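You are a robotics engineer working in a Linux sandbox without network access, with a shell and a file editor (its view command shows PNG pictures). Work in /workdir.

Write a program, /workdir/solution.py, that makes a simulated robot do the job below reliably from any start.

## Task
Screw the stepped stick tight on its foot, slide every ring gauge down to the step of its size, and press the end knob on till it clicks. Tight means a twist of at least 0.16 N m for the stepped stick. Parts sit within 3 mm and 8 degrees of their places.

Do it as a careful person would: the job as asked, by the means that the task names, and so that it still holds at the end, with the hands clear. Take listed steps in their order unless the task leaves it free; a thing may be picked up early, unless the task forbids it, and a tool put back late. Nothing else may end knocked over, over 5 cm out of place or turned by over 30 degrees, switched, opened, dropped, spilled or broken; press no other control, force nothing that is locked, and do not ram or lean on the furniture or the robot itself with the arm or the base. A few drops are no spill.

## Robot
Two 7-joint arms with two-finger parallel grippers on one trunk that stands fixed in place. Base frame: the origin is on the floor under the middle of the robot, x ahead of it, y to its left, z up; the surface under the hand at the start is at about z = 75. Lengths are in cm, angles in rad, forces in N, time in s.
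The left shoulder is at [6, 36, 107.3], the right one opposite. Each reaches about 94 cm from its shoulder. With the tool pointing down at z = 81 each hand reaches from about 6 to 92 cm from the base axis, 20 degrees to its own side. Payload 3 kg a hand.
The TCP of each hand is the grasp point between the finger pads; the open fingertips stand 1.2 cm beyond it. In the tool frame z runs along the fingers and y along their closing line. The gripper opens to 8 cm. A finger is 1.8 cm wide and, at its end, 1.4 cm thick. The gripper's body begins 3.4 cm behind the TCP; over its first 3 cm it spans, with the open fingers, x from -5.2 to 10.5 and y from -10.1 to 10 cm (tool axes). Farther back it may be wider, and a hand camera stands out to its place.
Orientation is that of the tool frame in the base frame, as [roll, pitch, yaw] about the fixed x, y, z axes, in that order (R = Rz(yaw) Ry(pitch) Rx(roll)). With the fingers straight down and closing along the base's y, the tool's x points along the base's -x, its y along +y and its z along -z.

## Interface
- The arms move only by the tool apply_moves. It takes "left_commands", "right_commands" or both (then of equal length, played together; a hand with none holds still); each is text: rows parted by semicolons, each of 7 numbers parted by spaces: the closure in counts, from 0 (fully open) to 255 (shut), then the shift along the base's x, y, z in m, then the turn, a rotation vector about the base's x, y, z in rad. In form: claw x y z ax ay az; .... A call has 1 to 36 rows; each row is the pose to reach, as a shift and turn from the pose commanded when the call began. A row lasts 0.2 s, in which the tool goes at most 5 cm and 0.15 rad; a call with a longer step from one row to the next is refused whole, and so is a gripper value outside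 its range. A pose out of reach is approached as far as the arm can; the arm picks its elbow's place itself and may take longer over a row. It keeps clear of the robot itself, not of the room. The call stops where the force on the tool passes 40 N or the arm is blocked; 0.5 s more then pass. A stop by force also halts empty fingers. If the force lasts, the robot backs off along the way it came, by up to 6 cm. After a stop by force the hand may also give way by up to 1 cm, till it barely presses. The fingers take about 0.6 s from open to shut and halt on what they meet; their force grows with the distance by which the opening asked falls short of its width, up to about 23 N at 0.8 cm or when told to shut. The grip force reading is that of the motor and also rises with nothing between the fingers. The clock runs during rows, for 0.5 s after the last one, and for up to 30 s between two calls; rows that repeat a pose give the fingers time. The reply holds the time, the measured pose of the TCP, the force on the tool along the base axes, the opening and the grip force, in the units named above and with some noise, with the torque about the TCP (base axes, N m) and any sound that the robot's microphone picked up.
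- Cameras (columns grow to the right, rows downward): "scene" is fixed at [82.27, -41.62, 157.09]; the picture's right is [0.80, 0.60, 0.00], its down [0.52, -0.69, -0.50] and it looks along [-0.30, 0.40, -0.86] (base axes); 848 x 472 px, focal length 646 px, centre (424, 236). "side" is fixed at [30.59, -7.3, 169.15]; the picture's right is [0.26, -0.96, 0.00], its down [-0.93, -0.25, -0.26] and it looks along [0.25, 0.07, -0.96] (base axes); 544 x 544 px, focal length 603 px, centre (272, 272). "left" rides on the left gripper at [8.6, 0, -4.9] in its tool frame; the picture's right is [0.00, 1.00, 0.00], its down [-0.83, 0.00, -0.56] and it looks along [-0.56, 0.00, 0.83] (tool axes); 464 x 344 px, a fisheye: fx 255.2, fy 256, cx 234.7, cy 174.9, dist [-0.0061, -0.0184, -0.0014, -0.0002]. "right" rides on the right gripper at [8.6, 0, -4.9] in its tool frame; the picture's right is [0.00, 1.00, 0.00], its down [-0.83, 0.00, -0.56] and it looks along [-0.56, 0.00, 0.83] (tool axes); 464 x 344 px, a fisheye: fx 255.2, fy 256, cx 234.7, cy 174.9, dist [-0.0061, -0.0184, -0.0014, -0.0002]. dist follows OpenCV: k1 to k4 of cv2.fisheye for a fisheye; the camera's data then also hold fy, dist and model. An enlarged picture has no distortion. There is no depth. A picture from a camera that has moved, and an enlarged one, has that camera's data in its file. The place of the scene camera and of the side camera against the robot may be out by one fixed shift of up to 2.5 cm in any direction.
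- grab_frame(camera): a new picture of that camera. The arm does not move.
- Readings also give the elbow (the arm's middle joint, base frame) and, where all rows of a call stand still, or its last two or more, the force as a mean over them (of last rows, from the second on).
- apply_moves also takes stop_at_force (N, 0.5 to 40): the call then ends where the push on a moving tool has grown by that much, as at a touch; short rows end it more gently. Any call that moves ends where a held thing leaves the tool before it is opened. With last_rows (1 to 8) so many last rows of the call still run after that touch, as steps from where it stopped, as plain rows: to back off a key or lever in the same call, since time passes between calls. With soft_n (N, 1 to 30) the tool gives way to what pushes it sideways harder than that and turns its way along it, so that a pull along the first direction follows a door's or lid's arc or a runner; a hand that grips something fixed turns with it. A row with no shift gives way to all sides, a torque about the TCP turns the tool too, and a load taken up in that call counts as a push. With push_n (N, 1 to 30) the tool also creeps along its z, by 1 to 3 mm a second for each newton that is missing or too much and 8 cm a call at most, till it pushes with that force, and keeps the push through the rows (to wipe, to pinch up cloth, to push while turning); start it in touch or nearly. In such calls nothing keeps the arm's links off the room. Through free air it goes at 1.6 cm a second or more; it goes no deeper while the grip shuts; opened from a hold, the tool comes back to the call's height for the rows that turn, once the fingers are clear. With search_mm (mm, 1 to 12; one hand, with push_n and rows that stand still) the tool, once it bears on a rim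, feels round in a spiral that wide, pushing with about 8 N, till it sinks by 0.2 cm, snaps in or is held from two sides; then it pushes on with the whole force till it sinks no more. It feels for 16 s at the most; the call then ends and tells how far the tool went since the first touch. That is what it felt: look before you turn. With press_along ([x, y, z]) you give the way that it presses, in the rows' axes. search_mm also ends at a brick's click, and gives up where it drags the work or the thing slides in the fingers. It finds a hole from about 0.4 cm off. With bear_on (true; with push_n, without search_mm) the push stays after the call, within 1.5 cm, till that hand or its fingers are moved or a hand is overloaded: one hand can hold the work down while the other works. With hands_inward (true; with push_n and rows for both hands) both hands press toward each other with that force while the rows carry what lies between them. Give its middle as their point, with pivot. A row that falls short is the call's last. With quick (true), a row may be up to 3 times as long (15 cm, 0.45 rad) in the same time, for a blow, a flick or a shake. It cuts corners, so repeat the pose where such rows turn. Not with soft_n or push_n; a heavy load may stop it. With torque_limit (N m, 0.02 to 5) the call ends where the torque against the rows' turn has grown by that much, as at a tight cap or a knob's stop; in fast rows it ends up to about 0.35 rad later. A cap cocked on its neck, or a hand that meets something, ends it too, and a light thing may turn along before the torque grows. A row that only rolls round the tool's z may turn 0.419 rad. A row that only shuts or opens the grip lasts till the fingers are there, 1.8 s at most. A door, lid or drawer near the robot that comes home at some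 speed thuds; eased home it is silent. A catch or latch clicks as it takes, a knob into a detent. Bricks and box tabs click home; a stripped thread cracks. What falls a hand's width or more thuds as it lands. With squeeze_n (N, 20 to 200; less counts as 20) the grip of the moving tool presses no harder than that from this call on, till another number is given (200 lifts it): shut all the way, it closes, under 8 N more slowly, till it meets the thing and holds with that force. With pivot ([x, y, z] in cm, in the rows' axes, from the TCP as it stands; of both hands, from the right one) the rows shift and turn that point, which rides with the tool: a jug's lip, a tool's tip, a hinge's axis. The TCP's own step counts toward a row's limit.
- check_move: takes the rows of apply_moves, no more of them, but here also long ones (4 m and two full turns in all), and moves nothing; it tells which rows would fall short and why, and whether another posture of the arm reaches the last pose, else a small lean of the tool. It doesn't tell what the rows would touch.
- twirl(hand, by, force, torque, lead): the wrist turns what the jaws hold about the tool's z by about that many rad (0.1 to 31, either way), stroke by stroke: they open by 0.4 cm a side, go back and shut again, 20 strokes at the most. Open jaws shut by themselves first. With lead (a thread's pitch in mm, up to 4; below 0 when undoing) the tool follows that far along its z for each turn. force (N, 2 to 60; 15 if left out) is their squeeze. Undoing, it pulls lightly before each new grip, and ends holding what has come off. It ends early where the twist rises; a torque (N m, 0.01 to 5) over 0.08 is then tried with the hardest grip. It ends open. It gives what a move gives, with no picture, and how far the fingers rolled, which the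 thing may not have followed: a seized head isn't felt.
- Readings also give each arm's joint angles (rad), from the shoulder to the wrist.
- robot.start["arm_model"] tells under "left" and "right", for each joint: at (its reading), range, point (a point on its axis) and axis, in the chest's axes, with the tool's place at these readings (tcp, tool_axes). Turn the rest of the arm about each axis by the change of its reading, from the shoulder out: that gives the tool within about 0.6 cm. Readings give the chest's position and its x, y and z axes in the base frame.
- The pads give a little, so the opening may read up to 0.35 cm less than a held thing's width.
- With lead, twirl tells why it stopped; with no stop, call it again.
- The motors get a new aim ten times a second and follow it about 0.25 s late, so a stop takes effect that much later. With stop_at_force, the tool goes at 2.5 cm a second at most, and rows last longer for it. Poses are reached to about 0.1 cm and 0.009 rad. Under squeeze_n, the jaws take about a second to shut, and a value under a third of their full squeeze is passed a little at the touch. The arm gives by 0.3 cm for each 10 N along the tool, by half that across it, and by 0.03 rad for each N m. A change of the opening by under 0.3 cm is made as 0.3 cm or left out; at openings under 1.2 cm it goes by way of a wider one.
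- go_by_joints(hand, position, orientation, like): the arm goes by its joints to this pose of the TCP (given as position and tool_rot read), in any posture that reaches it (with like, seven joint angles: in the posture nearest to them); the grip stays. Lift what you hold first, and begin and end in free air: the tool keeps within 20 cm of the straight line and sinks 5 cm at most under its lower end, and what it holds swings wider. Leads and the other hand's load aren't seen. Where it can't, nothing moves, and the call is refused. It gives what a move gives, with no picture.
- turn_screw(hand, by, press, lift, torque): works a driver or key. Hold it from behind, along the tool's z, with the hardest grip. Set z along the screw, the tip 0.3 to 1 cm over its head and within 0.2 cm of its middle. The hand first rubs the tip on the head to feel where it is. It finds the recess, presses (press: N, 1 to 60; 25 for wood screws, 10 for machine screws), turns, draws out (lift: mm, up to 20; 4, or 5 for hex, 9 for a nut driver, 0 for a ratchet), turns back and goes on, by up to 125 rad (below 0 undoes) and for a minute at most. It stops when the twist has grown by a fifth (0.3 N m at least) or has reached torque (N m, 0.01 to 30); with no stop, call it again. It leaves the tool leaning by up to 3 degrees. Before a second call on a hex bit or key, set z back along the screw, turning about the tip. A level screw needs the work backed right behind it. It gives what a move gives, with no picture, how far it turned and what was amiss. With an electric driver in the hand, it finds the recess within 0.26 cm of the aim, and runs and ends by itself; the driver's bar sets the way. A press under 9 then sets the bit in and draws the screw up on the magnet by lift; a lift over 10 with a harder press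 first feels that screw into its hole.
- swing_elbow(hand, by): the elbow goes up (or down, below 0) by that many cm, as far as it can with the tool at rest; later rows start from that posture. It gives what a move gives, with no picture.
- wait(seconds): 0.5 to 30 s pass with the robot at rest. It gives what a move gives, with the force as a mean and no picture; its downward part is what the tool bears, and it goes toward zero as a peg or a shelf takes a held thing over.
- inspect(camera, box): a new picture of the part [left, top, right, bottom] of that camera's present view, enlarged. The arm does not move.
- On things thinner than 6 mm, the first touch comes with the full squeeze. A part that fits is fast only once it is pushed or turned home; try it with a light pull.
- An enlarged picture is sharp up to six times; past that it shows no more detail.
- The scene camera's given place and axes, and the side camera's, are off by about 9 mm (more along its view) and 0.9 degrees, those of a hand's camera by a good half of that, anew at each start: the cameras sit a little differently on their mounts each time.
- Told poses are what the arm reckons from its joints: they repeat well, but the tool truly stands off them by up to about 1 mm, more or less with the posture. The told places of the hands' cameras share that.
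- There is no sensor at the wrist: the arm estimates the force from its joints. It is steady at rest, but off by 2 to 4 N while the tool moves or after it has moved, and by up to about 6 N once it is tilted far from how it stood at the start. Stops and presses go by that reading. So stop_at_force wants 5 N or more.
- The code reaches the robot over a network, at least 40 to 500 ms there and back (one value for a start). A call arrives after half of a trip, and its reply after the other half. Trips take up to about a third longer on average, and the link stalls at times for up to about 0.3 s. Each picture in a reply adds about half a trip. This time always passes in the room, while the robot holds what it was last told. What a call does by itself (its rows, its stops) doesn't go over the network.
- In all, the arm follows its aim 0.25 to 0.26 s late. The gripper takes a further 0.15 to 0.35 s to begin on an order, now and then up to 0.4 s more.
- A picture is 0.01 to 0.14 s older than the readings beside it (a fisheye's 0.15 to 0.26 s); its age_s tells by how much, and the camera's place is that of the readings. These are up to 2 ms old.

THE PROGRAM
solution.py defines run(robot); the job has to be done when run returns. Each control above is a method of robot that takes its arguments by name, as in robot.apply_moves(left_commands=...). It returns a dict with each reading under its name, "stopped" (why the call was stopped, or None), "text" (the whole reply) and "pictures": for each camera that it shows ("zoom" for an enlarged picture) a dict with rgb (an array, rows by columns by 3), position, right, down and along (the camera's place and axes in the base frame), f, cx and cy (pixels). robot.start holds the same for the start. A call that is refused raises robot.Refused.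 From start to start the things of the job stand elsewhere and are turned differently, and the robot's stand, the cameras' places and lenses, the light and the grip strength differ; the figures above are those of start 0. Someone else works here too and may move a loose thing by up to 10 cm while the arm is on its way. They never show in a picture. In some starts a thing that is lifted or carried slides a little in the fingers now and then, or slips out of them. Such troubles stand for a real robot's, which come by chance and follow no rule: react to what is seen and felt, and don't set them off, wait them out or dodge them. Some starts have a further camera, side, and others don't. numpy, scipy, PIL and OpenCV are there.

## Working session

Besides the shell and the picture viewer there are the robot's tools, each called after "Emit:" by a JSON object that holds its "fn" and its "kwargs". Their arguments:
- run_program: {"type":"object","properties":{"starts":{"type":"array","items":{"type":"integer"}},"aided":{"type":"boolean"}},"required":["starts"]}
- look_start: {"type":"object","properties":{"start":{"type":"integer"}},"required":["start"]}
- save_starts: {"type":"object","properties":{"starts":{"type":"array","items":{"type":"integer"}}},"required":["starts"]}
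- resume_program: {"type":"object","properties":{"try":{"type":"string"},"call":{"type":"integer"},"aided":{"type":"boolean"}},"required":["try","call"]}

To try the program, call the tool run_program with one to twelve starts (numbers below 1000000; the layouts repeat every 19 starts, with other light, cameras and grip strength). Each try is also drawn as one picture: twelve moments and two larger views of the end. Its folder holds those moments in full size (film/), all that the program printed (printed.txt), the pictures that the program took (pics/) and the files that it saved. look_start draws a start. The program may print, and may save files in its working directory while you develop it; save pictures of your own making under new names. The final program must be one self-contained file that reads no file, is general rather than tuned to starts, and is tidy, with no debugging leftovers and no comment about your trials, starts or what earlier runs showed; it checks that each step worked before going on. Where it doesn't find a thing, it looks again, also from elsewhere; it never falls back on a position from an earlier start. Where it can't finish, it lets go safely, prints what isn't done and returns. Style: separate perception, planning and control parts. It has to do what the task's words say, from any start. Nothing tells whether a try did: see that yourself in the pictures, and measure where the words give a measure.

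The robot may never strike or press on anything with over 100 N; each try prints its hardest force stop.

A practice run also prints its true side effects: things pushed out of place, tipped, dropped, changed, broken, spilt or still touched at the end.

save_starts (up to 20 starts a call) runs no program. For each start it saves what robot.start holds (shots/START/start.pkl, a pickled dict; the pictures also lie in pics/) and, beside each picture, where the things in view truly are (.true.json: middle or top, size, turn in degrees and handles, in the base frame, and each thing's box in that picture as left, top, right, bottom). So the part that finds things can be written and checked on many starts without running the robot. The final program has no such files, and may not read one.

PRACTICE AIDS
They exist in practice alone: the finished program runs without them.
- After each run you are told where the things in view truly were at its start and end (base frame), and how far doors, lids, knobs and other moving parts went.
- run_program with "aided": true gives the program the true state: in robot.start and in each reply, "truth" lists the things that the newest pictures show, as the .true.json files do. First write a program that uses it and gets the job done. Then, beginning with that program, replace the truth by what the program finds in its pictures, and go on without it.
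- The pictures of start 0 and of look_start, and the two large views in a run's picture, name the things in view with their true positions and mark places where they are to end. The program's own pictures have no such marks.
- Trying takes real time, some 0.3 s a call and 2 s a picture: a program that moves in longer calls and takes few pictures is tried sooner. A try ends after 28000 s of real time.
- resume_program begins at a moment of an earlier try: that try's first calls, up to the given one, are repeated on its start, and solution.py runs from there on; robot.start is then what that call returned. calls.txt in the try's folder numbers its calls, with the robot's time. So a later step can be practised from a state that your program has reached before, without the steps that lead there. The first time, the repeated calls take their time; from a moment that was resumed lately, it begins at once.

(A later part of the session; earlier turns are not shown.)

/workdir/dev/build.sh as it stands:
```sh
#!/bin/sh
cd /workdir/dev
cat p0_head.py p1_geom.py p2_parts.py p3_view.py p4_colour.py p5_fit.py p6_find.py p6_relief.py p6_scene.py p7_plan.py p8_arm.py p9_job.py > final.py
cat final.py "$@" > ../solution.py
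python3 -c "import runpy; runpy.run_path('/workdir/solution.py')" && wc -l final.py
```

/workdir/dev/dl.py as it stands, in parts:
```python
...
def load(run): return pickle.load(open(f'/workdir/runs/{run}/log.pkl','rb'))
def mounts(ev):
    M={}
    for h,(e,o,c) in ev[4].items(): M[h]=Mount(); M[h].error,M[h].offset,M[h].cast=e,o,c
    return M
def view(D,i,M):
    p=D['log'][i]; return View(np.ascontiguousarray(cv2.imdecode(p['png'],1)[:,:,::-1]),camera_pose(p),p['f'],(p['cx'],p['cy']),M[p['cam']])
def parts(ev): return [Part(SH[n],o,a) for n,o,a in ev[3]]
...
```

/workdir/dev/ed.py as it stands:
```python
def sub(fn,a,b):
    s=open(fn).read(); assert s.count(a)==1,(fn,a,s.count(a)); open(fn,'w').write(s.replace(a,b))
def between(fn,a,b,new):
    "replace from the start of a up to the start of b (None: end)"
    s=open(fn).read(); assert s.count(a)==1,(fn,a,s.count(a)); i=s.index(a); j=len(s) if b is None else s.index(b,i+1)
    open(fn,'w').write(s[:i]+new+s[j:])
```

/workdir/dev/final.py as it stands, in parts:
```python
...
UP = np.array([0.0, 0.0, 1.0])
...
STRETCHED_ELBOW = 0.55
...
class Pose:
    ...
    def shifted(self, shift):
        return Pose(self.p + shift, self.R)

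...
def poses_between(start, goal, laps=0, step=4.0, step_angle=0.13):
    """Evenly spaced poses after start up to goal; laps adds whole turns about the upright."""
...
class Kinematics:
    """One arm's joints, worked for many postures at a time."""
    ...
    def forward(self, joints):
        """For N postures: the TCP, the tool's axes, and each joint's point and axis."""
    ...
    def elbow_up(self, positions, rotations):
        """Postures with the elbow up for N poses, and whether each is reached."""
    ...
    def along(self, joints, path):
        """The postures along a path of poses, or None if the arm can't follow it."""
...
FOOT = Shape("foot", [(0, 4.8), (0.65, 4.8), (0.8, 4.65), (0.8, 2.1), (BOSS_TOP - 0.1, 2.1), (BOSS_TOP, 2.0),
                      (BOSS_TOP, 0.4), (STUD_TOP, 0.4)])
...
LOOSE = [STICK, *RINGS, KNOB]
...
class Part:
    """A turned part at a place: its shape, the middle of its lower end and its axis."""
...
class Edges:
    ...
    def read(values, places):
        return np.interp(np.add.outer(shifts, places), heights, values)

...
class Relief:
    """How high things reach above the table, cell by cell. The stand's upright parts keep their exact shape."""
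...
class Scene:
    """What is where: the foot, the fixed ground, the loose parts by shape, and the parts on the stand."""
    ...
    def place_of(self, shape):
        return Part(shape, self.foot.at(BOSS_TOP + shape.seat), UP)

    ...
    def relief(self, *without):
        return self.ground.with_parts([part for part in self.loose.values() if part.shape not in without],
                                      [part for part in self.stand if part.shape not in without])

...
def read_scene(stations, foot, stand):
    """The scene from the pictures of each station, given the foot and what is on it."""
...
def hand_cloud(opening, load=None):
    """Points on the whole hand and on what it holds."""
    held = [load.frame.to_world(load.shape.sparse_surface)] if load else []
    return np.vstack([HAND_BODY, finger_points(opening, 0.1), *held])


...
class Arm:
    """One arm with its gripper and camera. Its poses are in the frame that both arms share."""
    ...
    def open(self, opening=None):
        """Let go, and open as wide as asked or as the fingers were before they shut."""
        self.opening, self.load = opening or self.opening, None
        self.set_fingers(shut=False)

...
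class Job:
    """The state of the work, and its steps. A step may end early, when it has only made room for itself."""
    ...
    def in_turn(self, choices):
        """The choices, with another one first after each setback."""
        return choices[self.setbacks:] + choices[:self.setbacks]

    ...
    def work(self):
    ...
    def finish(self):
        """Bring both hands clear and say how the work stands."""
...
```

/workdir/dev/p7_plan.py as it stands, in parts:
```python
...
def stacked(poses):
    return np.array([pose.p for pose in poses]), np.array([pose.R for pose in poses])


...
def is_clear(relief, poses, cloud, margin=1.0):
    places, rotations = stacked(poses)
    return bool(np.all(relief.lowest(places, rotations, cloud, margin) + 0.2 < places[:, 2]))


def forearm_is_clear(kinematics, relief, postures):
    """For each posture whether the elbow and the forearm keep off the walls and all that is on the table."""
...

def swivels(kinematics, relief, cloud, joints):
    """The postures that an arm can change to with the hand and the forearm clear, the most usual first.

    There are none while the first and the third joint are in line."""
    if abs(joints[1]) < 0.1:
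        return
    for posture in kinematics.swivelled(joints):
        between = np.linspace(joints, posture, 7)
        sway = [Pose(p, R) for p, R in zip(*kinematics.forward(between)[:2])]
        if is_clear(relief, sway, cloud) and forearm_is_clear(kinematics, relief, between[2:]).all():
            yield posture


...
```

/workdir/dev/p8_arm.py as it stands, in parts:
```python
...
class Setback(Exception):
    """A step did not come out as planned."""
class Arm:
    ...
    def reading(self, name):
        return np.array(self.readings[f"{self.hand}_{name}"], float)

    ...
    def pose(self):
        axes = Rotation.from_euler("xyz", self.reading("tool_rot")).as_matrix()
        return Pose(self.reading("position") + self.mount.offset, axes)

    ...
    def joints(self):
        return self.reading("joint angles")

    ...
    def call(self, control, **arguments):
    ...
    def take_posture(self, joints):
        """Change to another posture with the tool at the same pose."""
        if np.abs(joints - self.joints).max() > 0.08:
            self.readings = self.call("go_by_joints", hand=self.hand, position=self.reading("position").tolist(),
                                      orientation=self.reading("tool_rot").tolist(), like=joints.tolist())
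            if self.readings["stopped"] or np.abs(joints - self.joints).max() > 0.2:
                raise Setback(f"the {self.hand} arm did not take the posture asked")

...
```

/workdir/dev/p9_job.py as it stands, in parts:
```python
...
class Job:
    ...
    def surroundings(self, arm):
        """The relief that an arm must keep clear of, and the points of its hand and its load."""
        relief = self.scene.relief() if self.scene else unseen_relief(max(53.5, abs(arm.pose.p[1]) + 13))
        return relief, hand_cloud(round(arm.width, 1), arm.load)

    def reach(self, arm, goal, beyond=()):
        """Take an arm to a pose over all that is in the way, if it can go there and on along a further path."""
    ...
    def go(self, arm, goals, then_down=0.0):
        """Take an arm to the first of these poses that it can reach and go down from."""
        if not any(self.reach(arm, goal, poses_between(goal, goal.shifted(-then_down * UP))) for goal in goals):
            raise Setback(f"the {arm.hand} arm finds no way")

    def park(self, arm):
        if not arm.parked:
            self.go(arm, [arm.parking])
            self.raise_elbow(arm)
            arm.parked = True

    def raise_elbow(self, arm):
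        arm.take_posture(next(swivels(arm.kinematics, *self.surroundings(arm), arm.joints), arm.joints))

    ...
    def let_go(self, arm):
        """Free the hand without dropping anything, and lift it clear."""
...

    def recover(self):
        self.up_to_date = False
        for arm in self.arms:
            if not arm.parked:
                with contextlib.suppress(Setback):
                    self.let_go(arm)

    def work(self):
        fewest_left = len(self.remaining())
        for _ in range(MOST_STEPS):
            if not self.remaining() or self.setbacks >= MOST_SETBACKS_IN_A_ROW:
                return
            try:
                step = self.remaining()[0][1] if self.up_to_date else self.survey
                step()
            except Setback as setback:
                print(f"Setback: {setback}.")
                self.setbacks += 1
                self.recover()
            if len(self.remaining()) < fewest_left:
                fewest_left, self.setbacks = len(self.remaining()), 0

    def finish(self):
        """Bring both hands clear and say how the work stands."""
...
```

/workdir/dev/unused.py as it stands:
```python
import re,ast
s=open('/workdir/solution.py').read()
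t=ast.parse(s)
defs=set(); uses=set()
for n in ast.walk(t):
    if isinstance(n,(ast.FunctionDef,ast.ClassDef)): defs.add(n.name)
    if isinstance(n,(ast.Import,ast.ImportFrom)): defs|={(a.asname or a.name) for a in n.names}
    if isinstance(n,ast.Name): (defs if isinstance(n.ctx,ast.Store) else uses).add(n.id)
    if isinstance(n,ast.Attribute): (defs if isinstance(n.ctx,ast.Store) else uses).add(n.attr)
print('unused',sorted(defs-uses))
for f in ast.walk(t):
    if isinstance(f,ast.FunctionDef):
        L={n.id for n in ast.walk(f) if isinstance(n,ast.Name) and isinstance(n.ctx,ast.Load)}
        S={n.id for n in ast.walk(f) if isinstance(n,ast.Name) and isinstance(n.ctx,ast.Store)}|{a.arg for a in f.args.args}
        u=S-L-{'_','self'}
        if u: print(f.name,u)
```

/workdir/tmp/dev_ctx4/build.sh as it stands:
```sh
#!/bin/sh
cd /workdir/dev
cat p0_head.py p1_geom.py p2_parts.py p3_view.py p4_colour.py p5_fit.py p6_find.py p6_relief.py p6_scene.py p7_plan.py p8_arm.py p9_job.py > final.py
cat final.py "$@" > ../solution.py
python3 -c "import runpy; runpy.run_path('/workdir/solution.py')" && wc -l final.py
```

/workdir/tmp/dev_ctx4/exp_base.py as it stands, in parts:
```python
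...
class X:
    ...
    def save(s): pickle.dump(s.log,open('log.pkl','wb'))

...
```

Emit:
{"fn": "resume_program", "kwargs": {"try": "068_start532015", "call": 246}}

```text
start 532015: the program ran to its end; ended at 608 s after 0 calls; force stops 0; side effects: none; picture: runs/070_start532015/film.png
truly, at the start (base frame, cm): blue ring gauge middle [59.7, -1.8, 75.4], turned 92.0 degrees; orange ring gauge middle [64.7, -33.4, 76.3], turned -157.0 degrees; green ring gauge middle [57.3, -43.1, 75.4], turned 114.0 degrees; purple ring gauge middle [44.7, -22.7, 75.4], turned 125.0 degrees; yellow ring gauge middle [61.2, -16.2, 76.0], turned -110.0 degrees; red ring gauge middle [46.2, -3.8, 75.4], turned -151.0 degrees; teal ring gauge middle [75.8, -19.0, 75.4], turned 10.0 degrees; stepped stick middle [78.2, -3.9, 76.2], turned 147.0 degrees; end knob middle [72.4, -22.8, 75.9], turned 105.0 degrees; gauge board middle [59.7, -24.9, 75.8], turned -92.0 degrees; stick board middle [63.5, 8.5, 76.0], turned -90.0 degrees; crucible carriage middle [55.0, 28.0, 75.9], turned -93.0 degrees; crucible middle [64.6, 28.3, 76.8], turned -80.0 degrees; flask cradle middle [55.0, 36.5, 76.3], turned -86.0 degrees; plaster flask middle [64.5, 37.0, 78.3], turned -90.0 degrees
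truly, at the end (base frame, cm): blue ring gauge middle [65.5, -8.5, 78.9], turned 93.0 degrees; orange ring gauge middle [65.5, -8.5, 80.4], turned -68.0 degrees; green ring gauge middle [65.5, -8.5, 82.0], turned 64.0 degrees; purple ring gauge middle [44.7, -22.7, 75.4], turned 125.0 degrees; yellow ring gauge middle [61.2, -16.2, 76.0], turned -110.0 degrees; red ring gauge middle [46.2, -3.8, 75.4], turned -151.0 degrees; teal ring gauge middle [75.8, -19.0, 75.4], turned 10.0 degrees; stepped stick middle [65.5, -8.5, 83.6], turned 148.0 degrees; end knob middle [72.4, -22.8, 75.9], turned 105.0 degrees; stick board middle [63.5, 8.5, 76.0], turned -90.0 degrees; gauge board middle [59.7, -24.9, 75.8], turned -92.0 degrees; gauge leaflet middle [91.1, -4.9, 88.3], turned -88.0 degrees; crucible middle [64.6, 28.3, 76.8], turned -80.0 degrees; crucible carriage middle [55.0, 28.0, 75.9], turned -93.0 degrees; flask cradle middle [55.0, 36.5, 76.3], turned -86.0 degrees
['stopped', 'text', 't', 'left_position', 'left_tool_rot', 'left_force', 'left_mean force', 'left_wrist_torque', 'left_width', 'left_grasp_force', 'left_joint angles', 'left_elbow', 'right_position', 'right_tool_rot', 'right_force', 'right_mean force', 'right_wrist_torque', 'right_width', 'right_grasp_force', 'right_joint angles', 'right_elbow', "right joints allow a turn about the tool's z of", 'chest position', 'chest axes', 'pictures', 'arm_model']
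t: 607.5
left_position: [42.07, 36.08, 118.04]
left_tool_rot: [-3.138, 0.003, 3.141]
left_force: [-0.2, -0.3, -0.7]
left_mean force: [-0.24, -0.31, -0.7]
left_wrist_torque: [-0.05, 0.03, 0.02]
left_width: 4.99
left_grasp_force: 0.1
left_joint angles: [-0.021, -0.634, 0.014, 2.389, 0.012, 1.384, -0.014]
left_elbow: [-5.99, 35.61, 137.7]
right_position: [65.44, -8.53, 83.08]
right_tool_rot: [3.14, -0.674, 0.005]
right_force: [-0.5, -2.6, 4.1]
right_mean force: [-0.57, -2.53, 4.21]
right_wrist_torque: [0.28, 0.23, 0.2]
right_width: 3.74
right_grasp_force: 0.1
right_joint angles: [0.927, 0.824, -0.342, 1.649, 2.33, -0.265, 1.494]
right_elbow: [25.3, -14.91, 123.0]
right joints allow a turn about the tool's z of: [1.047, -5.76]
chest position: [-0.01, -0.01, 107.3]
chest axes: [[1.0, 0.0, 0.0], [0.0, 1.0, 0.0], [0.0, 0.0, 1.0]]
```

```bash
cd /workdir/dev; ./build.sh; md5sum ../solution.py; ls ../runs | tail -2
```

```text
2327 final.py
1a5c70736de286674820bbdfb9be51f0  ../solution.py
069_start532015
070_start532015
```

```bash
cd /workdir/dev; cat > n1.py <<'E'
exec(open('dl.py').read())
S=pickle.load(open('/workdir/runs/070_start532015/state.pkl','rb'))
K=Kinematics(S['arm_model']['right'],S['chest position'],S['chest axes'])
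print(K.low,K.high,STRETCHED_ELBOW)
q=np.array(S['right_joint angles'])
p,R,pts,ax=K.forward(q); print(p,S['right_position'])
print('usual',K.elbow_up(p,R))
for dz in (5,10,14,20,30):
    path=poses_between(Pose(p[0],R[0]),Pose(p[0]+dz*UP,R[0]),step=1.5)
    a=K.along(q,path); print(dz,None if a is None else a[-1],K.elbow_up(p+dz*UP,R)[0])
# how the wrist stood in the logged runs
for run in sorted(os.listdir('/workdir/runs')):
    if run[:3]>='044' and os.path.exists(f'/workdir/runs/{run}/log.pkl'):
        C=[c[2] for c in load(run)['calls'] if 't' in c[2]]
        o=run
        for h in ('left','right'):
            J=np.array([c[h+'_joint angles'] for c in C])
            o+='  j5 %.2f..%.2f j6 min %.2f'%(J[:,4].min(),J[:,4].max(),J[:,5].min())
        print(o)
E
python3 n1.py
```

```text
[-2.86 -1.73 -2.86  0.1  -2.86 -0.58 -3.65] [2.86 1.73 2.86 3.04 2.86 3.12 2.08] 0.55
[[65.39 -8.47 83.09]] [65.44, -8.53, 83.08]
usual (array([[ 1.1 ,  0.78, -0.75,  2.11, -0.54, -0.2 , -1.92]]), array([ True]))
5 [ 0.82  0.71 -0.22  1.65  2.32 -0.36  1.4 ] [[ 1.09  0.62 -0.74  2.13 -0.69 -0.1  -1.87]]
10 [ 0.72  0.62 -0.1   1.62  2.35 -0.47  1.29] [[ 1.    0.45 -0.65  2.14 -0.82  0.03 -1.85]]
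14 [ 0.65  0.57 -0.03  1.58  2.39 -0.55  1.19] [[ 0.89  0.33 -0.52  2.14 -0.85  0.14 -1.89]]
20 None [[ 0.7   0.19 -0.3   2.13 -0.79  0.29 -2.01]]
30 None [[ 0.59  0.05 -0.14  2.06 -0.6   0.49 -2.24]]
044_start570000  j5 -1.79..0.73 j6 min 0.13  j5 -1.70..0.94 j6 min -0.07
044_start570001  j5 -1.64..0.89 j6 min -0.36  j5 -1.50..1.44 j6 min -0.06
044_start570002  j5 -1.66..1.08 j6 min -0.04  j5 -1.43..1.83 j6 min -0.18
044_start570003  j5 -1.68..0.36 j6 min 0.10  j5 -1.56..1.36 j6 min -0.18
045_start570004  j5 -1.71..0.85 j6 min 0.10  j5 -1.72..1.18 j6 min -0.11
045_start570005  j5 -1.71..0.25 j6 min 0.16  j5 -1.68..1.27 j6 min 0.07
045_start570006  j5 -1.73..1.12 j6 min 0.00  j5 -1.69..1.12 j6 min 0.24
045_start570007  j5 -1.47..1.61 j6 min -0.13  j5 -1.51..0.61 j6 min -0.01
046_start570008  j5 -1.70..1.38 j6 min -0.12  j5 -1.77..2.33 j6 min -0.21
046_start760005  j5 -1.61..0.46 j6 min 0.10  j5 -1.55..1.47 j6 min -0.21
046_start760006  j5 -1.73..1.14 j6 min 0.02  j5 -1.48..0.71 j6 min 0.13
046_start760010  j5 -1.69..0.30 j6 min 0.04  j5 -1.64..1.76 j6 min -0.09
047_start570011  j5 -1.79..1.17 j6 min 0.04  j5 -1.83..1.79 j6 min -0.01
047_start570013  j5 -1.81..0.48 j6 min 0.13  j5 -1.76..1.62 j6 min -0.17
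047_start570014  j5 -1.70..0.30 j6 min 0.03  j5 -1.61..1.52 j6 min -0.03
047_start570018  j5 -0.05..0.11 j6 min 1.06  j5 -0.01..-0.01 j6 min 1.13
049_start2108  j5 -1.48..1.13 j6 min -0.02  j5 -1.68..1.80 j6 min -0.07
049_start2200  j5 -1.51..0.43 j6 min 0.23  j5 -1.69..1.82 j6 min -0.18
049_start2276  j5 -1.52..0.41 j6 min 0.25  j5 -2.15..2.07 j6 min -0.04
049_start570018  j5 -1.49..1.10 j6 min -0.03  j5 -1.65..1.80 j6 min -0.17
050_start2108  j5 -1.48..1.08 j6 min -0.05  j5 -1.65..1.83 j6 min -0.15
050_start570018  j5 -1.48..0.36 j6 min -0.01  j5 -1.68..1.81 j6 min -0.18
061_start133014  j5 -1.73..0.34 j6 min 0.06  j5 -1.61..1.52 j6 min -0.05
061_start133016  j5 -1.79..1.82 j6 min 0.04  j5 -2.05..0.45 j6 min 0.00
061_start133017  j5 -1.49..0.40 j6 min 0.21  j5 -1.34..1.86 j6 min -0.15
061_start133018  j5 -1.39..0.37 j6 min 0.01  j5 -1.66..1.80 j6 min -0.16
065_start266005  j5 -1.62..0.31 j6 min 0.13  j5 -1.42..1.59 j6 min -0.14
065_start266008  j5 -1.69..1.39 j6 min -0.10  j5 -1.76..2.31 j6 min -0.16
069_start532015  j5 -1.52..0.40 j6 min 0.24  j5 -1.73..2.00 j6 min -0.09
```

```bash
cd /workdir/dev; cat p6_scene.py | head -120; grep -n "def unseen_relief" -A14 p6_relief.py; grep -n "class Relief" -A62 p6_relief.py; cat x_res.py | head -40; cat build.sh
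```

```text
# ======================================================================================================
# Perception: the whole scene, and checks on the stand
# ======================================================================================================

@dataclass
class Scene:
    """What is where: the foot, the fixed ground, the loose parts by shape, and the parts on the stand."""
    foot: Part
    ground: Relief
    loose: dict
    stand: list

    def place_of(self, shape):
        return Part(shape, self.foot.at(BOSS_TOP + shape.seat), UP)

    def parts(self, *without):
        return [part for part in (self.foot, *self.stand, *self.loose.values()) if part.shape not in without]

    def relief(self, *without):
        return self.ground.with_parts([part for part in self.loose.values() if part.shape not in without],
                                      [part for part in self.stand if part.shape not in without])

    def over_seat(self, shape):
        """How far over its place a part is on the stand; infinite if it is not there."""
        return min((part.origin[2] - self.place_of(shape).origin[2] for part in self.stand if part.shape is shape),
                   default=np.inf)

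    def off_foot(self, part):
        """How far a part's middle is from the foot's axis."""
        return float(np.linalg.norm((part.middle - self.foot.origin)[:2]))


CLOSE_IN = (0.6, 0.35, 0.2, 0.12, 0.08, 0.05)
FROM_AFAR = (2.2, 1.5, 1.5, 1.0, 1.0, 0.6, 0.35, 0.2, 0.12, 0.08, 0.08)


def least_share(shape):
    """How well a part must fit its pictures to count as found."""
    return 0.33 if shape.bore else 0.27


def read_scene(stations, foot, stand):
    """The scene from the pictures of each station, given the foot and what is on it."""
    overviews = [Overview(views) for views, _ in stations]
    views = [view for pictures in stations for view in itertools.chain(*pictures)]
    ground = Relief(board_heights(overviews)).with_parts([foot])
    loose = {}
    for shape in LOOSE[len(stand):]:
        roughs = [rough for overview in overviews for rough in guess(overview, shape, foot)]
        part, share = locate(roughs, views, ground, [foot, *stand, *loose.values()])
        if share > least_share(shape):
            loose[shape] = part
    clutter = clutter_heights(overviews, [foot, *stand, *loose.values()])
    return Scene(foot, Relief(np.maximum(ground.heights, clutter)), loose, stand)


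def rough_scene(stations):
    """The foot's rough place and a cautious relief, from cameras whose errors aren't known yet; or None."""
    overviews = [Overview(views) for views, _ in stations]
    foot = guess_foot(overviews)
    if foot is None:
        return None
    roughs = [rough for overview in overviews for shape in LOOSE for rough in guess(overview, shape, foot)[:1]]
    return Scene(foot, Relief(np.maximum(clutter_heights(overviews, [foot, *roughs]), 3.5)), {}, [])


def find_again(part, view, others):
    """A loose part fitted to a close view, and how well it fits. It may lie otherwise than was thought."""
    def fitted(way):
        return settle(grounded(way), [view], others, (1, 1, 0.05, 0.3, 0.1) if way.tilt else LEVEL)

    if part.shape is STICK:
        return settle_stick(part, [view], others) if part.lies else fitted(part)
    fits = [fitted(part)]
    if part.shape is KNOB or fits[0][1] < 0.7:
        fits += [fitted(resting_at(underside(part), way)) for way in other_ways_to_lie(part)]
    seen, share = max(fits, key=lambda fit: fit[1] + 0.05 * (fit[0].axis @ part.axis > 0.9))
    return grounded(seen), share


def needs_second_look(part, share, ground):
    """Whether one view leaves it in doubt how a ring lies: how high it is, and which way it leans."""
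    flat = part.tilt < 0.05 and abs(part.origin[2] - flat_on(ground, part).origin[2]) < 0.15
    return part.shape.bore > 0 and not (flat and share > 0.6)


def find_in_hand(part, views, closing):
    """A held part fitted to views from that hand's camera, and how well it fits.

    It may have slid between the pads, or swung about their closing line."""
    grip, lean, fits = np.mean(part.shape.grip), 0.1 if part.shape is KNOB else 0.3, []
    for swing in (0.0, 0.1, -0.1, 0.2, -0.2, 0.3, -0.3, 0.42, -0.42):
        axis = turn(swing * closing) @ part.axis
        fits += [fit_part(Part(part.shape, part.at(grip) - (grip + slide) * axis, axis), views, CLOSE_IN,
                          (0.5, 0.5, 0.5, lean, lean)) for slide in (0.0, 0.4)]
        if best_of(fits)[1] > 0.58:
            break
    return best_of(fits)


def axis_as_seen(top, views, others):
    """How far sideways the foot or the mounted stick shows from where it is known to be."""
    seen, share = fit_part(top, views, CLOSE_IN[2:], (0.15, 0.15, 0, 0, 0), others)
    shift = seen.origin - top.origin
    return shift if share > 0.15 and np.linalg.norm(shift) < 0.35 else np.zeros(3)


def stick_on_foot(view, scene):
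    """How far over its place a side view shows the stick standing on the foot; or None."""
    place = scene.place_of(STICK)
    stick, share = best_of(fit_part(rough, [view], CLOSE_IN[1:4], (0, 0, 0.4, 0.05, 0.05))
                           for rough in (place, replace(place, origin=place.at(0.5))))
    return stick.origin[2] - place.origin[2] if share > least_share(STICK) else None


def facing(part, view, angles):
    """Level directions at these angles from the one that leads from an upright part to the camera."""
    return turn(np.outer(angles, UP)) @ unit((view.pose.p - part.origin) * (1, 1, 0))
50:def unseen_relief(half_width):
51-    """What may be there before the first look: things higher than a leaflet, between two walls."""
52-    beside = np.abs(Relief.grid.points()[..., 1]) > half_width
53-    return Relief(np.where(beside, Relief.WALL, LEAFLET_TOP + 6).astype(np.float32))
54-
55-
56-def outside_board(points, sides):
57-    """How far points (in a board's own frame) lie outside its outline."""
58-    return np.max(np.abs(points[..., :2]) - np.array(sides) / 2, axis=-1)
59-
60-
61-def board_heights(overviews):
62-    """The heights of the boards, which are found as rectangles of lighter wood."""
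63-    grid = Relief.grid
64-    tops = grid.points(BOARD_TOP)
7:class Relief:
8-    """How high things reach above the table, cell by cell. The stand's upright parts keep their exact shape."""
9-
10-    grid = Grid(5)
11-    WALL = 150.0
12-
13-    def __init__(self, heights, stand=()):
14-        self.heights, self.stand, self.widened = heights, stand, {}
15-
16-    def cells_of(self, points):
17-        cells = np.clip(np.rint(self.grid.pixel_of(points)).astype(int), 0, np.array(self.grid.shape[::-1]) - 1)
18-        return cells[..., 1], cells[..., 0]
19-
20-    def with_parts(self, parts, stand=()):
21-        heights = self.heights.copy()
22-        for part in parts:
23-            points = part.frame.to_world(part.shape.surface)
24-            np.maximum.at(heights, self.cells_of(points), points[:, 2] - TABLE)
25-        return Relief(heights, stand)
26-
27-    def within(self, margin):
28-        """For each cell the greatest height within a margin of it."""
29-        if margin not in self.widened:
30-            self.widened[margin] = cv2.dilate(self.heights, self.grid.disc(margin))
31-        return self.widened[margin]
32-
33-    def top_under(self, points, margin, off_stand=None):
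34-        """The z of the highest thing within a margin of each point; the stand may have a margin of its own."""
35-        top = TABLE + self.within(margin)[self.cells_of(points)]
36-        if self.stand:
37-            distance = np.linalg.norm((points - self.stand[0].origin)[..., :2], axis=-1) - (off_stand or margin)
38-            for part in self.stand:
39-                near = distance < part.shape.radius
40-                top[near] = np.maximum(top[near], part.origin[2] + part.shape.height_at(distance[near]))
41-        return top
42-
43-    def lowest(self, places, rotations, cloud, margin, off_stand=None):
44-        """For N tool poses the lowest z of the TCP at which a cloud of points (tool frame) clears everything."""
45-        offsets = cloud.astype(np.float32) @ np.swapaxes(rotations, -1, -2).astype(np.float32)
46-        points = offsets + np.asarray(places, np.float32)[..., None, :]
47-        return np.max(self.top_under(points, margin, off_stand) - offsets[..., 2], axis=-1)
48-
49-
50-def unseen_relief(half_width):
51-    """What may be there before the first look: things higher than a leaflet, between two walls."""
52-    beside = np.abs(Relief.grid.points()[..., 1]) > half_width
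53-    return Relief(np.where(beside, Relief.WALL, LEAFLET_TOP + 6).astype(np.float32))
54-
55-
56-def outside_board(points, sides):
57-    """How far points (in a board's own frame) lie outside its outline."""
58-    return np.max(np.abs(points[..., :2]) - np.array(sides) / 2, axis=-1)
59-
60-
61-def board_heights(overviews):
62-    """The heights of the boards, which are found as rectangles of lighter wood."""
63-    grid = Relief.grid
64-    tops = grid.points(BOARD_TOP)
65-    light = np.min([sample(np.where(looks_wooden(o) > 0.5, np.clip(lightness(o), 0.8, 2.0), 9).astype(np.float32),
66-                           o.pixel_of(tops)) for o in overviews], axis=0)
67-    light = np.log(np.where(light > 2.0, 1.0, light))
68-    around = grid.point_at(np.moveaxis(np.mgrid[-65:66, -65:66][::-1], 0, -1)) - grid.point_at([0, 0])
69-    heights = np.zeros(grid.shape, np.float32)
RUN,CALL,STAND='032_start45',420,8
#!/bin/sh
cd /workdir/dev
cat p0_head.py p1_geom.py p2_parts.py p3_view.py p4_colour.py p5_fit.py p6_find.py p6_relief.py p6_scene.py p7_plan.py p8_arm.py p9_job.py > final.py
cat final.py "$@" > ../solution.py
python3 -c "import runpy; runpy.run_path('/workdir/solution.py')" && wc -l final.py
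```

```bash
cd /workdir/dev; python3 - <<'E'
from ed import *
sub('p7_plan.py','''def swivels(kinematics, relief, cloud, joints):''','''def can_swing(kinematics, relief, cloud, postures):
    """Whether the hand and the forearm keep clear through a run of postures. The forearm may start in a tight place."""
    sway = [Pose(p, R) for p, R in zip(*kinematics.forward(postures)[:2])]
    return is_clear(relief, sway, cloud) and forearm_is_clear(kinematics, relief, postures[2:]).all()


def swivels(kinematics, relief, cloud, joints):''')
sub('p7_plan.py','''        between = np.linspace(joints, posture, 7)
        sway = [Pose(p, R) for p, R in zip(*kinematics.forward(between)[:2])]
        if is_clear(relief, sway, cloud) and forearm_is_clear(kinematics, relief, between[2:]).all():
            yield posture
''','''        if can_swing(kinematics, relief, cloud, np.linspace(joints, posture, 7)):
            yield posture


def plan_unwinding(arm, relief, cloud):
    """Postures by which the joints take an arm to its parking pose, lifting it from the shoulder first; or None."""
    parked = arm.kinematics.elbow_up(*stacked([arm.parking]))[0][0]
    for lift in (0.3, 0.5, 0.7):
        lifted = arm.joints - (0, lift, 0, 0, 0, 0, 0)
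        way = np.vstack([np.linspace(arm.joints, lifted, 9)[1:], np.linspace(lifted, parked, 41)[1:]])
        if can_swing(arm.kinematics, relief, cloud, way):
            return way[7::8]
    return None
''')
sub('p8_arm.py','''        """Change to another posture with the tool at the same pose."""
        if np.abs(joints - self.joints).max() > 0.08:
            self.readings = self.call("go_by_joints", hand=self.hand, position=self.reading("position").tolist(),
                                      orientation=self.reading("tool_rot").tolist(), like=joints.tolist())
''','''        """Go by the joints to another posture."""
        if np.abs(joints - self.joints).max() > 0.08:
            (place,), (axes,) = self.kinematics.forward(joints)[:2]
            angles = Rotation.from_matrix(axes).as_euler("xyz")
            self.readings = self.call("go_by_joints", hand=self.hand, position=place.tolist(),
                                      orientation=angles.tolist(), like=joints.tolist())
''')
sub('p9_job.py','''            self.go(arm, [arm.parking])
            self.raise_elbow(arm)
            arm.parked = True
''','''            if not self.reach(arm, arm.parking):
                self.unwind(arm)
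            self.raise_elbow(arm)
            arm.parked = True

    def unwind(self, arm):
        """An arm whose wrist has turned over may have no straight way left. Park it by its joints."""
        postures = plan_unwinding(arm, *self.surroundings(arm))
        if postures is None:
            raise Setback(f"the {arm.hand} arm finds no way to its parking pose")
        for posture in postures:
            arm.take_posture(posture)
''')
sub('p9_job.py','''    def recover(self):
        self.up_to_date = False
        for arm in self.arms:
            if not arm.parked:
                with contextlib.suppress(Setback):
                    self.let_go(arm)
''','''    def withdraw(self):
        for arm in self.arms:
            with contextlib.suppress(Setback):
                self.park(arm)

    def recover(self):
        """Free both hands. After more than one setback, start afresh from the parking poses."""
        self.up_to_date = False
        for arm in self.arms:
            if not arm.parked:
                with contextlib.suppress(Setback):
                    self.let_go(arm)
        if self.setbacks > 1:
            self.withdraw()
''')
sub('p9_job.py','''            self.recover()
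        for arm in self.arms:
            with contextlib.suppress(Setback):
                self.park(arm)
        left =''','''            self.recover()
        self.withdraw()
        left =''')
E
cat x_hang.py | head -40; grep -l x_res *.py *.sh; grep -n "class Mount" -A22 p3_view.py
```

```text
RUN,CALL,STAND='032_start45',203,2
def EXP(job,robot):
    job.look_on_stick(RINGS[0])
    job.lead_down(RINGS[0])
7:class Mount:
8-    """How a camera truly sits against its told place, and the colour cast of its pictures.
9-
10-    offset is what the arm that carries it must add to its told positions to agree with the other arm."""
11-
12-    def __init__(self):
13-        self.error = np.zeros(6)
14-        self.offset = np.zeros(3)
15-        self.cast = np.zeros(2)
16-
17-    def correct(self, told, extra=0.0):
18-        error = self.error + extra
19-        return Pose(told.to_world(error[:3]) + self.offset, told.R @ turn(error[3:]))
20-
21-
22-def camera_pose(picture):
23-    axes = np.array([picture["right"], picture["down"], picture["along"]], float).T
24-    return Pose(np.array(picture["position"], float), Rotation.from_matrix(axes).as_matrix())
25-
26-
27-class View:
28-    """A picture without distortion, and its camera."""
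29-
```

```bash
cd /workdir/dev; cat res.py; cat > n2.py <<'E'
exec(open('dl.py').read())
D=load('069_start532015')
ev=next(e for e in D['ev'] if e[0]=='read_scene'); M=mounts(ev)
print(ev[1],ev[3],[ (i,p['tag'],p['cam']) for i,p in enumerate(D['log'][:ev[1]])][::4])
E
python3 n2.py | cut -c1-900
```

```text
# ---- resume harness: set RUN, CALL, STAND (number of parts on the stand), optional EXP(job)
_run0=_run
def _resumed(robot):
    D=_pk.load(open(f'/workdir/runs/{RUN}/log.pkl','rb')); new=robot.start; type(robot).start=D['start']
    job=Job(robot); t=[r['t'] for n,k,r in D['calls'][:CALL] if 't' in r][-1]
    ev=[e for e in D['ev'] if e[2]<=t+0.1][-1]; rd=robot.wait(seconds=0.5)
    for a in job.arms:
        a.mount.error,a.mount.offset,a.mount.cast=ev[4][a.hand]; a.readings=rd; a.opening=max(a.width,3.0)
        a.parked=np.linalg.norm(a.pose.p-a.parking.p)<1
    import re
    m=re.search(r'foot \[(.*?)\]',open(f'/workdir/runs/{RUN}/printed.txt').read()); foot=Part(FOOT,np.array(m.group(1).split(),float),UP)
    lay=int(RUN.split('start')[1])%19 or 19
    import os
    fn=f'/workdir/tmp/ground{lay}.npy'
    ground=Relief(np.load(fn) if os.path.exists(fn) else np.zeros(Relief.grid.shape,np.float32)).with_parts([foot])
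    job.scene=Scene(foot,ground,{},[]); job.scene.stand=[job.scene.place_of(s) for s in LOOSE[:STAND]]
    job.calibrated=True; job.tight=STAND>1 or globals().get('TIGHT',False); job.remaining()
    job.in_turn([])
    if 'EXP' in globals(): return EXP(job,robot)
    try: job.work()
    finally: job.finish()
_run=_resumed
46 [('foot', array([65.46, -8.45, 75.  ]), array([0., 0., 1.]))] [(0, 'photograph', 'left'), (4, 'photograph', 'left'), (8, 'photograph', 'left'), (12, 'photograph', 'left'), (16, 'photograph', 'left'), (20, 'photograph', 'right'), (24, 'photograph', 'right'), (28, 'photograph', 'right'), (32, 'photograph', 'right'), (36, 'calibrate', 'right'), (40, 'calibrate', 'right'), (44, 'calibrate', 'left')]
```

```bash
cd /workdir/dev; cat > res2.py <<'E'

# ---- resume harness for the turned-over wrist
def _resumed(robot):
    D=_pk.load(open('/workdir/runs/069_start532015/log.pkl','rb')); type(robot).start=D['start']
    job=Job(robot); ev=next(e for e in D['ev'] if e[0]=='read_scene'); rd=robot.wait(seconds=0.5)
    for a in job.arms:
        a.mount.error,a.mount.offset,a.mount.cast=ev[4][a.hand]; a.readings=rd; a.opening=max(a.width,3.0)
        a.parked=np.linalg.norm(a.pose.p-a.parking.p)<1
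    foot=Part(FOOT,ev[3][0][1],UP)
    job.scene=Scene(foot,Relief(np.load('/workdir/tmp/ground532015.npy')),{},[]); job.scene.stand=[job.scene.place_of(s) for s in LOOSE[:3]]
    job.calibrated=job.tight=True; job.in_turn([])
    try: job.work()
    finally: job.finish()
_run=_resumed
E
cat > n2.py <<'E'
exec(open('dl.py').read())
D=load('069_start532015')
ev=next(e for e in D['ev'] if e[0]=='read_scene'); M=mounts(ev); foot=parts(ev)[0]
st=[]
for h in ('left','right'):
    V=[view(D,i,M) for i,p in enumerate(D['log'][:ev[1]]) if p['tag']=='photograph' and p['cam']==h]; st.append((V[:5],V[5:]))
sc=read_scene(st,foot,[]); np.save('/workdir/tmp/ground532015.npy',sc.ground.heights); print(len(sc.loose))
sc.stand=[sc.place_of(s) for s in LOOSE[:3]]; sc.loose={}
class Rb: start=D['start']
S=pickle.load(open('/workdir/runs/070_start532015/state.pkl','rb'))
arm=Arm(Rb,'right'); arm.readings=dict(S); K=arm.kinematics; q=arm.joints; P=arm.pose
for dz in (10,12,14):
    a=K.along(q,poses_between(P,P.shifted(dz*UP),step=1.5))[-1]; arm.readings['right_joint angles']=a
    w=plan_unwinding(arm,sc.relief(),hand_cloud(3.7)); print(dz,None if w is None else K.forward(w)[0].round(0).tolist())
print(w)
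# all logged postures with the hand high
n=ok=0; bad=[]
sc.stand=[sc.place_of(s) for s in LOOSE]
for run in ['069_start532015']:
    for c in load(run)['calls'][::3]:
        r=c[2]
        if 't' not in r: continue
        for h in ('left','right'):
            arm=Arm(Rb,h); arm.readings=dict(r); P=arm.pose
            if P.p[2]>117: continue
            a=arm.kinematics.along(arm.joints,poses_between(P,P.shifted(max(97-P.p[2],0.1)*UP),step=1.5))
            if a is None: continue
            arm.readings[h+'_joint angles']=a[-1]; n+=1
            w=plan_unwinding(arm,sc.relief(),hand_cloud(round(arm.width,0))); ok+=w is not None
            if w is None: bad.append((h,P.p.round(0),a[-1]))
print(n,ok); [print(b) for b in bad[:10]]
E
python3 n2.py; ./build.sh wrap.py res2.py
```

```text
9
10 [[66.0, -8.0, 112.0], [71.0, -12.0, 123.0], [69.0, -15.0, 130.0], [63.0, -17.0, 129.0], [53.0, -24.0, 124.0], [42.0, -36.0, 118.0]]
12 [[66.0, -8.0, 114.0], [71.0, -13.0, 125.0], [69.0, -15.0, 132.0], [63.0, -18.0, 131.0], [54.0, -24.0, 124.0], [42.0, -36.0, 118.0]]
14 [[66.0, -8.0, 116.0], [71.0, -14.0, 127.0], [69.0, -16.0, 133.0], [63.0, -18.0, 132.0], [54.0, -24.0, 125.0], [42.0, -36.0, 118.0]]
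[[ 0.65  0.27 -0.03  1.58  2.39 -0.54  1.19]
 [ 0.52  0.09 -0.02  1.74  1.91 -0.16  0.95]
 [ 0.39 -0.09 -0.02  1.91  1.44  0.23  0.71]
 [ 0.26 -0.27 -0.01  2.07  0.96  0.61  0.48]
 [ 0.13 -0.45 -0.01  2.23  0.48  1.    0.24]
 [ 0.   -0.63 -0.    2.39 -0.    1.38  0.  ]]
77 77
2359 final.py
```

Emit:
{"fn": "resume_program", "kwargs": {"try": "068_start532015", "call": 246}}

```text
start 532015: the program ran to its end; ended at 1058 s after 225 calls; force stops 0; side effects: none; picture: runs/071_start532015/film.png
truly, at the start (base frame, cm): blue ring gauge middle [59.7, -1.8, 75.4], turned 92.0 degrees; orange ring gauge middle [64.7, -33.4, 76.3], turned -157.0 degrees; green ring gauge middle [57.3, -43.1, 75.4], turned 114.0 degrees; purple ring gauge middle [44.7, -22.7, 75.4], turned 125.0 degrees; yellow ring gauge middle [61.2, -16.2, 76.0], turned -110.0 degrees; red ring gauge middle [46.2, -3.8, 75.4], turned -151.0 degrees; teal ring gauge middle [75.8, -19.0, 75.4], turned 10.0 degrees; stepped stick middle [78.2, -3.9, 76.2], turned 147.0 degrees; end knob middle [72.4, -22.8, 75.9], turned 105.0 degrees; gauge board middle [59.7, -24.9, 75.8], turned -92.0 degrees; stick board middle [63.5, 8.5, 76.0], turned -90.0 degrees; crucible carriage middle [55.0, 28.0, 75.9], turned -93.0 degrees; crucible middle [64.6, 28.3, 76.8], turned -80.0 degrees; flask cradle middle [55.0, 36.5, 76.3], turned -86.0 degrees; plaster flask middle [64.5, 37.0, 78.3], turned -90.0 degrees
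truly, at the end (base frame, cm): blue ring gauge middle [65.5, -8.5, 78.9], turned 93.0 degrees; orange ring gauge middle [65.5, -8.5, 80.4], turned -68.0 degrees; green ring gauge middle [65.5, -8.5, 82.0], turned 64.0 degrees; purple ring gauge middle [65.5, -8.5, 83.6], turned 108.0 degrees; yellow ring gauge middle [65.5, -8.5, 85.2], turned -152.0 degrees; red ring gauge middle [65.5, -8.5, 86.8], turned -139.0 degrees; teal ring gauge middle [65.5, -8.5, 88.4], turned 20.0 degrees; stepped stick middle [65.5, -8.5, 83.6], turned 148.0 degrees; end knob middle [65.5, -8.5, 90.6], turned 115.0 degrees; flask cradle middle [55.0, 36.5, 76.3], turned -86.0 degrees
Setback: the right arm finds no way.
Setback: the right arm finds no way.
Setback: the purple ring gauge is not where it was.
Done: the stick is tight, and the rings and the knob are on.
```

```bash
cd /workdir/dev; ./build.sh; R=$(ls ../runs | tail -1); echo $R; head -30 ../runs/$R/trace.txt | cut -c1-200; tail -3 ../runs/$R/trace.txt | cut -c1-200
```

```text
2359 final.py
071_start532015
  609 #1 survey 
Setback: the right arm finds no way.
  609 #1 recover 
  616 #4 survey 
Setback: the right arm finds no way.
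  616 #4 recover 
  622 #7 take_posture right [ 0.7   0.57 -0.1 ] -> [ 0.7   0.27 -0.1 ] at [65. -9. 97.]
  625 #8 take_posture right [ 0.67  0.28 -0.06] -> [ 0.56  0.09 -0.08] at [ 66.  -8. 116.]
  634 #13 survey 
  641 #17    find_on_stick p0 green  0.88 over 0.01
  699 #61    read_scene p30 foot [65.46 -8.45 75.  ] purp [ 44.6 -22.6  75.4] 0; yell [ 61.2 -16.2  76. ] 143; red  [46.1 -3.8 75.4] 0; teal [ 75.8 -19.   75.4] 0; end  [ 72.3 -22.8  76. ] 0 MISSING [
  699 #61 slide_on_ring purple ring gauge
  730 #66    find_again p31 purple 0.00 moved[0. 0. 0.] tilt 0.0
Setback: the purple ring gauge is not where it was.
  730 #66 recover 
  736 #69 survey 
  744 #73    find_on_stick p32 purple 0.00 over -0.50
  796 #112    read_scene p59 foot [65.46 -8.45 75.  ] purp [ 44.6 -12.7  75.4] 0; yell [ 61.1 -16.1  76. ] 37; red  [46.1 -3.8 75.4] 0; teal [ 75.8 -19.   75.4] 0; end  [ 72.3 -22.7  76. ] 0 MISSING [
  796 #112 slide_on_ring purple ring gauge
  835 #120    find_again p60 purple 0.84 moved[0.06 0.03 0.  ] tilt 0.0
  842 #123    take right h-10 t38 c1.4 w2.21 z76.52
  850 #128    find_in_hand p61 purple 0.69 moved[-0.07  0.05 -0.07] tilt 0.4
  850 #128    axis_as_seen p61 [-0.   -0.01  0.  ]
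  857 #130      down 6.70 of 8.41 TOUCH F [ 0.1 -2.3  2.7] over 1.79
  868 #135    find_on_stick p62 purple 0.86 over 0.02
  868 #135 slide_on_ring yellow ring gauge
  878 #139    find_again p63 yellow 0.91 moved[ 0.1  -0.03 -0.01] tilt 36.5
  886 #145    second look p64 yellow 0.91 moved[-0.    0.04 -0.  ] tilt 36.5
  894 #148    take right h99 t47 c3.2 w2.04 z77.32
  903 #153    find_in_hand p65 yellow 0.86 moved[-0.3   0.09 -0.1 ] tilt 2.7
 1051 #222    find_on_stick p76 end kn 0.76 over -0.00
Done: the stick is tight, and the rings and the knob are on.
 1058 #225 END pics 77 cpu 51 elbow ymax 40 ymin -38 zmin 121
```

```bash
cd /workdir/dev; ./build.sh; cp ../solution.py candidate_D.py; md5sum ../solution.py; python3 unused.py; awk 'length>120' ../solution.py | wc -l; diff candidate_C.py candidate_D.py
```

```text
2359 final.py
40fcf31c8afbe274f63ae667811b7521  ../solution.py
unused ['_', '__init__', 'run']
step_strength {'shape'}
groove_strength {'shape'}
0
1377a1378,1383
> def can_swing(kinematics, relief, cloud, postures):
>     """Whether the hand and the forearm keep clear through a run of postures. The forearm may start in a tight place."""
>     sway = [Pose(p, R) for p, R in zip(*kinematics.forward(postures)[:2])]
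>     return is_clear(relief, sway, cloud) and forearm_is_clear(kinematics, relief, postures[2:]).all()
> 
> 
1385,1387c1391
<         between = np.linspace(joints, posture, 7)
<         sway = [Pose(p, R) for p, R in zip(*kinematics.forward(between)[:2])]
<         if is_clear(relief, sway, cloud) and forearm_is_clear(kinematics, relief, between[2:]).all():
---
>         if can_swing(kinematics, relief, cloud, np.linspace(joints, posture, 7)):
1390a1395,1405
> def plan_unwinding(arm, relief, cloud):
>     """Postures by which the joints take an arm to its parking pose, lifting it from the shoulder first; or None."""
>     parked = arm.kinematics.elbow_up(*stacked([arm.parking]))[0][0]
>     for lift in (0.3, 0.5, 0.7):
>         lifted = arm.joints - (0, lift, 0, 0, 0, 0, 0)
>         way = np.vstack([np.linspace(arm.joints, lifted, 9)[1:], np.linspace(lifted, parked, 41)[1:]])
>         if can_swing(arm.kinematics, relief, cloud, way):
>             return way[7::8]
>     return None
> 
> 
1798c1813
<         """Change to another posture with the tool at the same pose."""
---
>         """Go by the joints to another posture."""
1800,1801c1815,1818
<             self.readings = self.call("go_by_joints", hand=self.hand, position=self.reading("position").tolist(),
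<                                       orientation=self.reading("tool_rot").tolist(), like=joints.tolist())
---
>             (place,), (axes,) = self.kinematics.forward(joints)[:2]
>             angles = Rotation.from_matrix(axes).as_euler("xyz")
>             self.readings = self.call("go_by_joints", hand=self.hand, position=place.tolist(),
>                                       orientation=angles.tolist(), like=joints.tolist())
1877c1894,1895
<             self.go(arm, [arm.parking])
---
>             if not self.reach(arm, arm.parking):
>                 self.unwind(arm)
1880a1899,1906
>     def unwind(self, arm):
>         """An arm whose wrist has turned over may have no straight way left. Park it by its joints."""
>         postures = plan_unwinding(arm, *self.surroundings(arm))
>         if postures is None:
>             raise Setback(f"the {arm.hand} arm finds no way to its parking pose")
>         for posture in postures:
>             arm.take_posture(posture)
> 
2288a2315,2319
>     def withdraw(self):
>         for arm in self.arms:
>             with contextlib.suppress(Setback):
>                 self.park(arm)
> 
2289a2321
>         """Free both hands. After more than one setback, start afresh from the parking poses."""
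2294a2327,2328
>         if self.setbacks > 1:
>             self.withdraw()
2315,2317c2349
<         for arm in self.arms:
<             with contextlib.suppress(Setback):
<                 self.park(arm)
---
>         self.withdraw()
```

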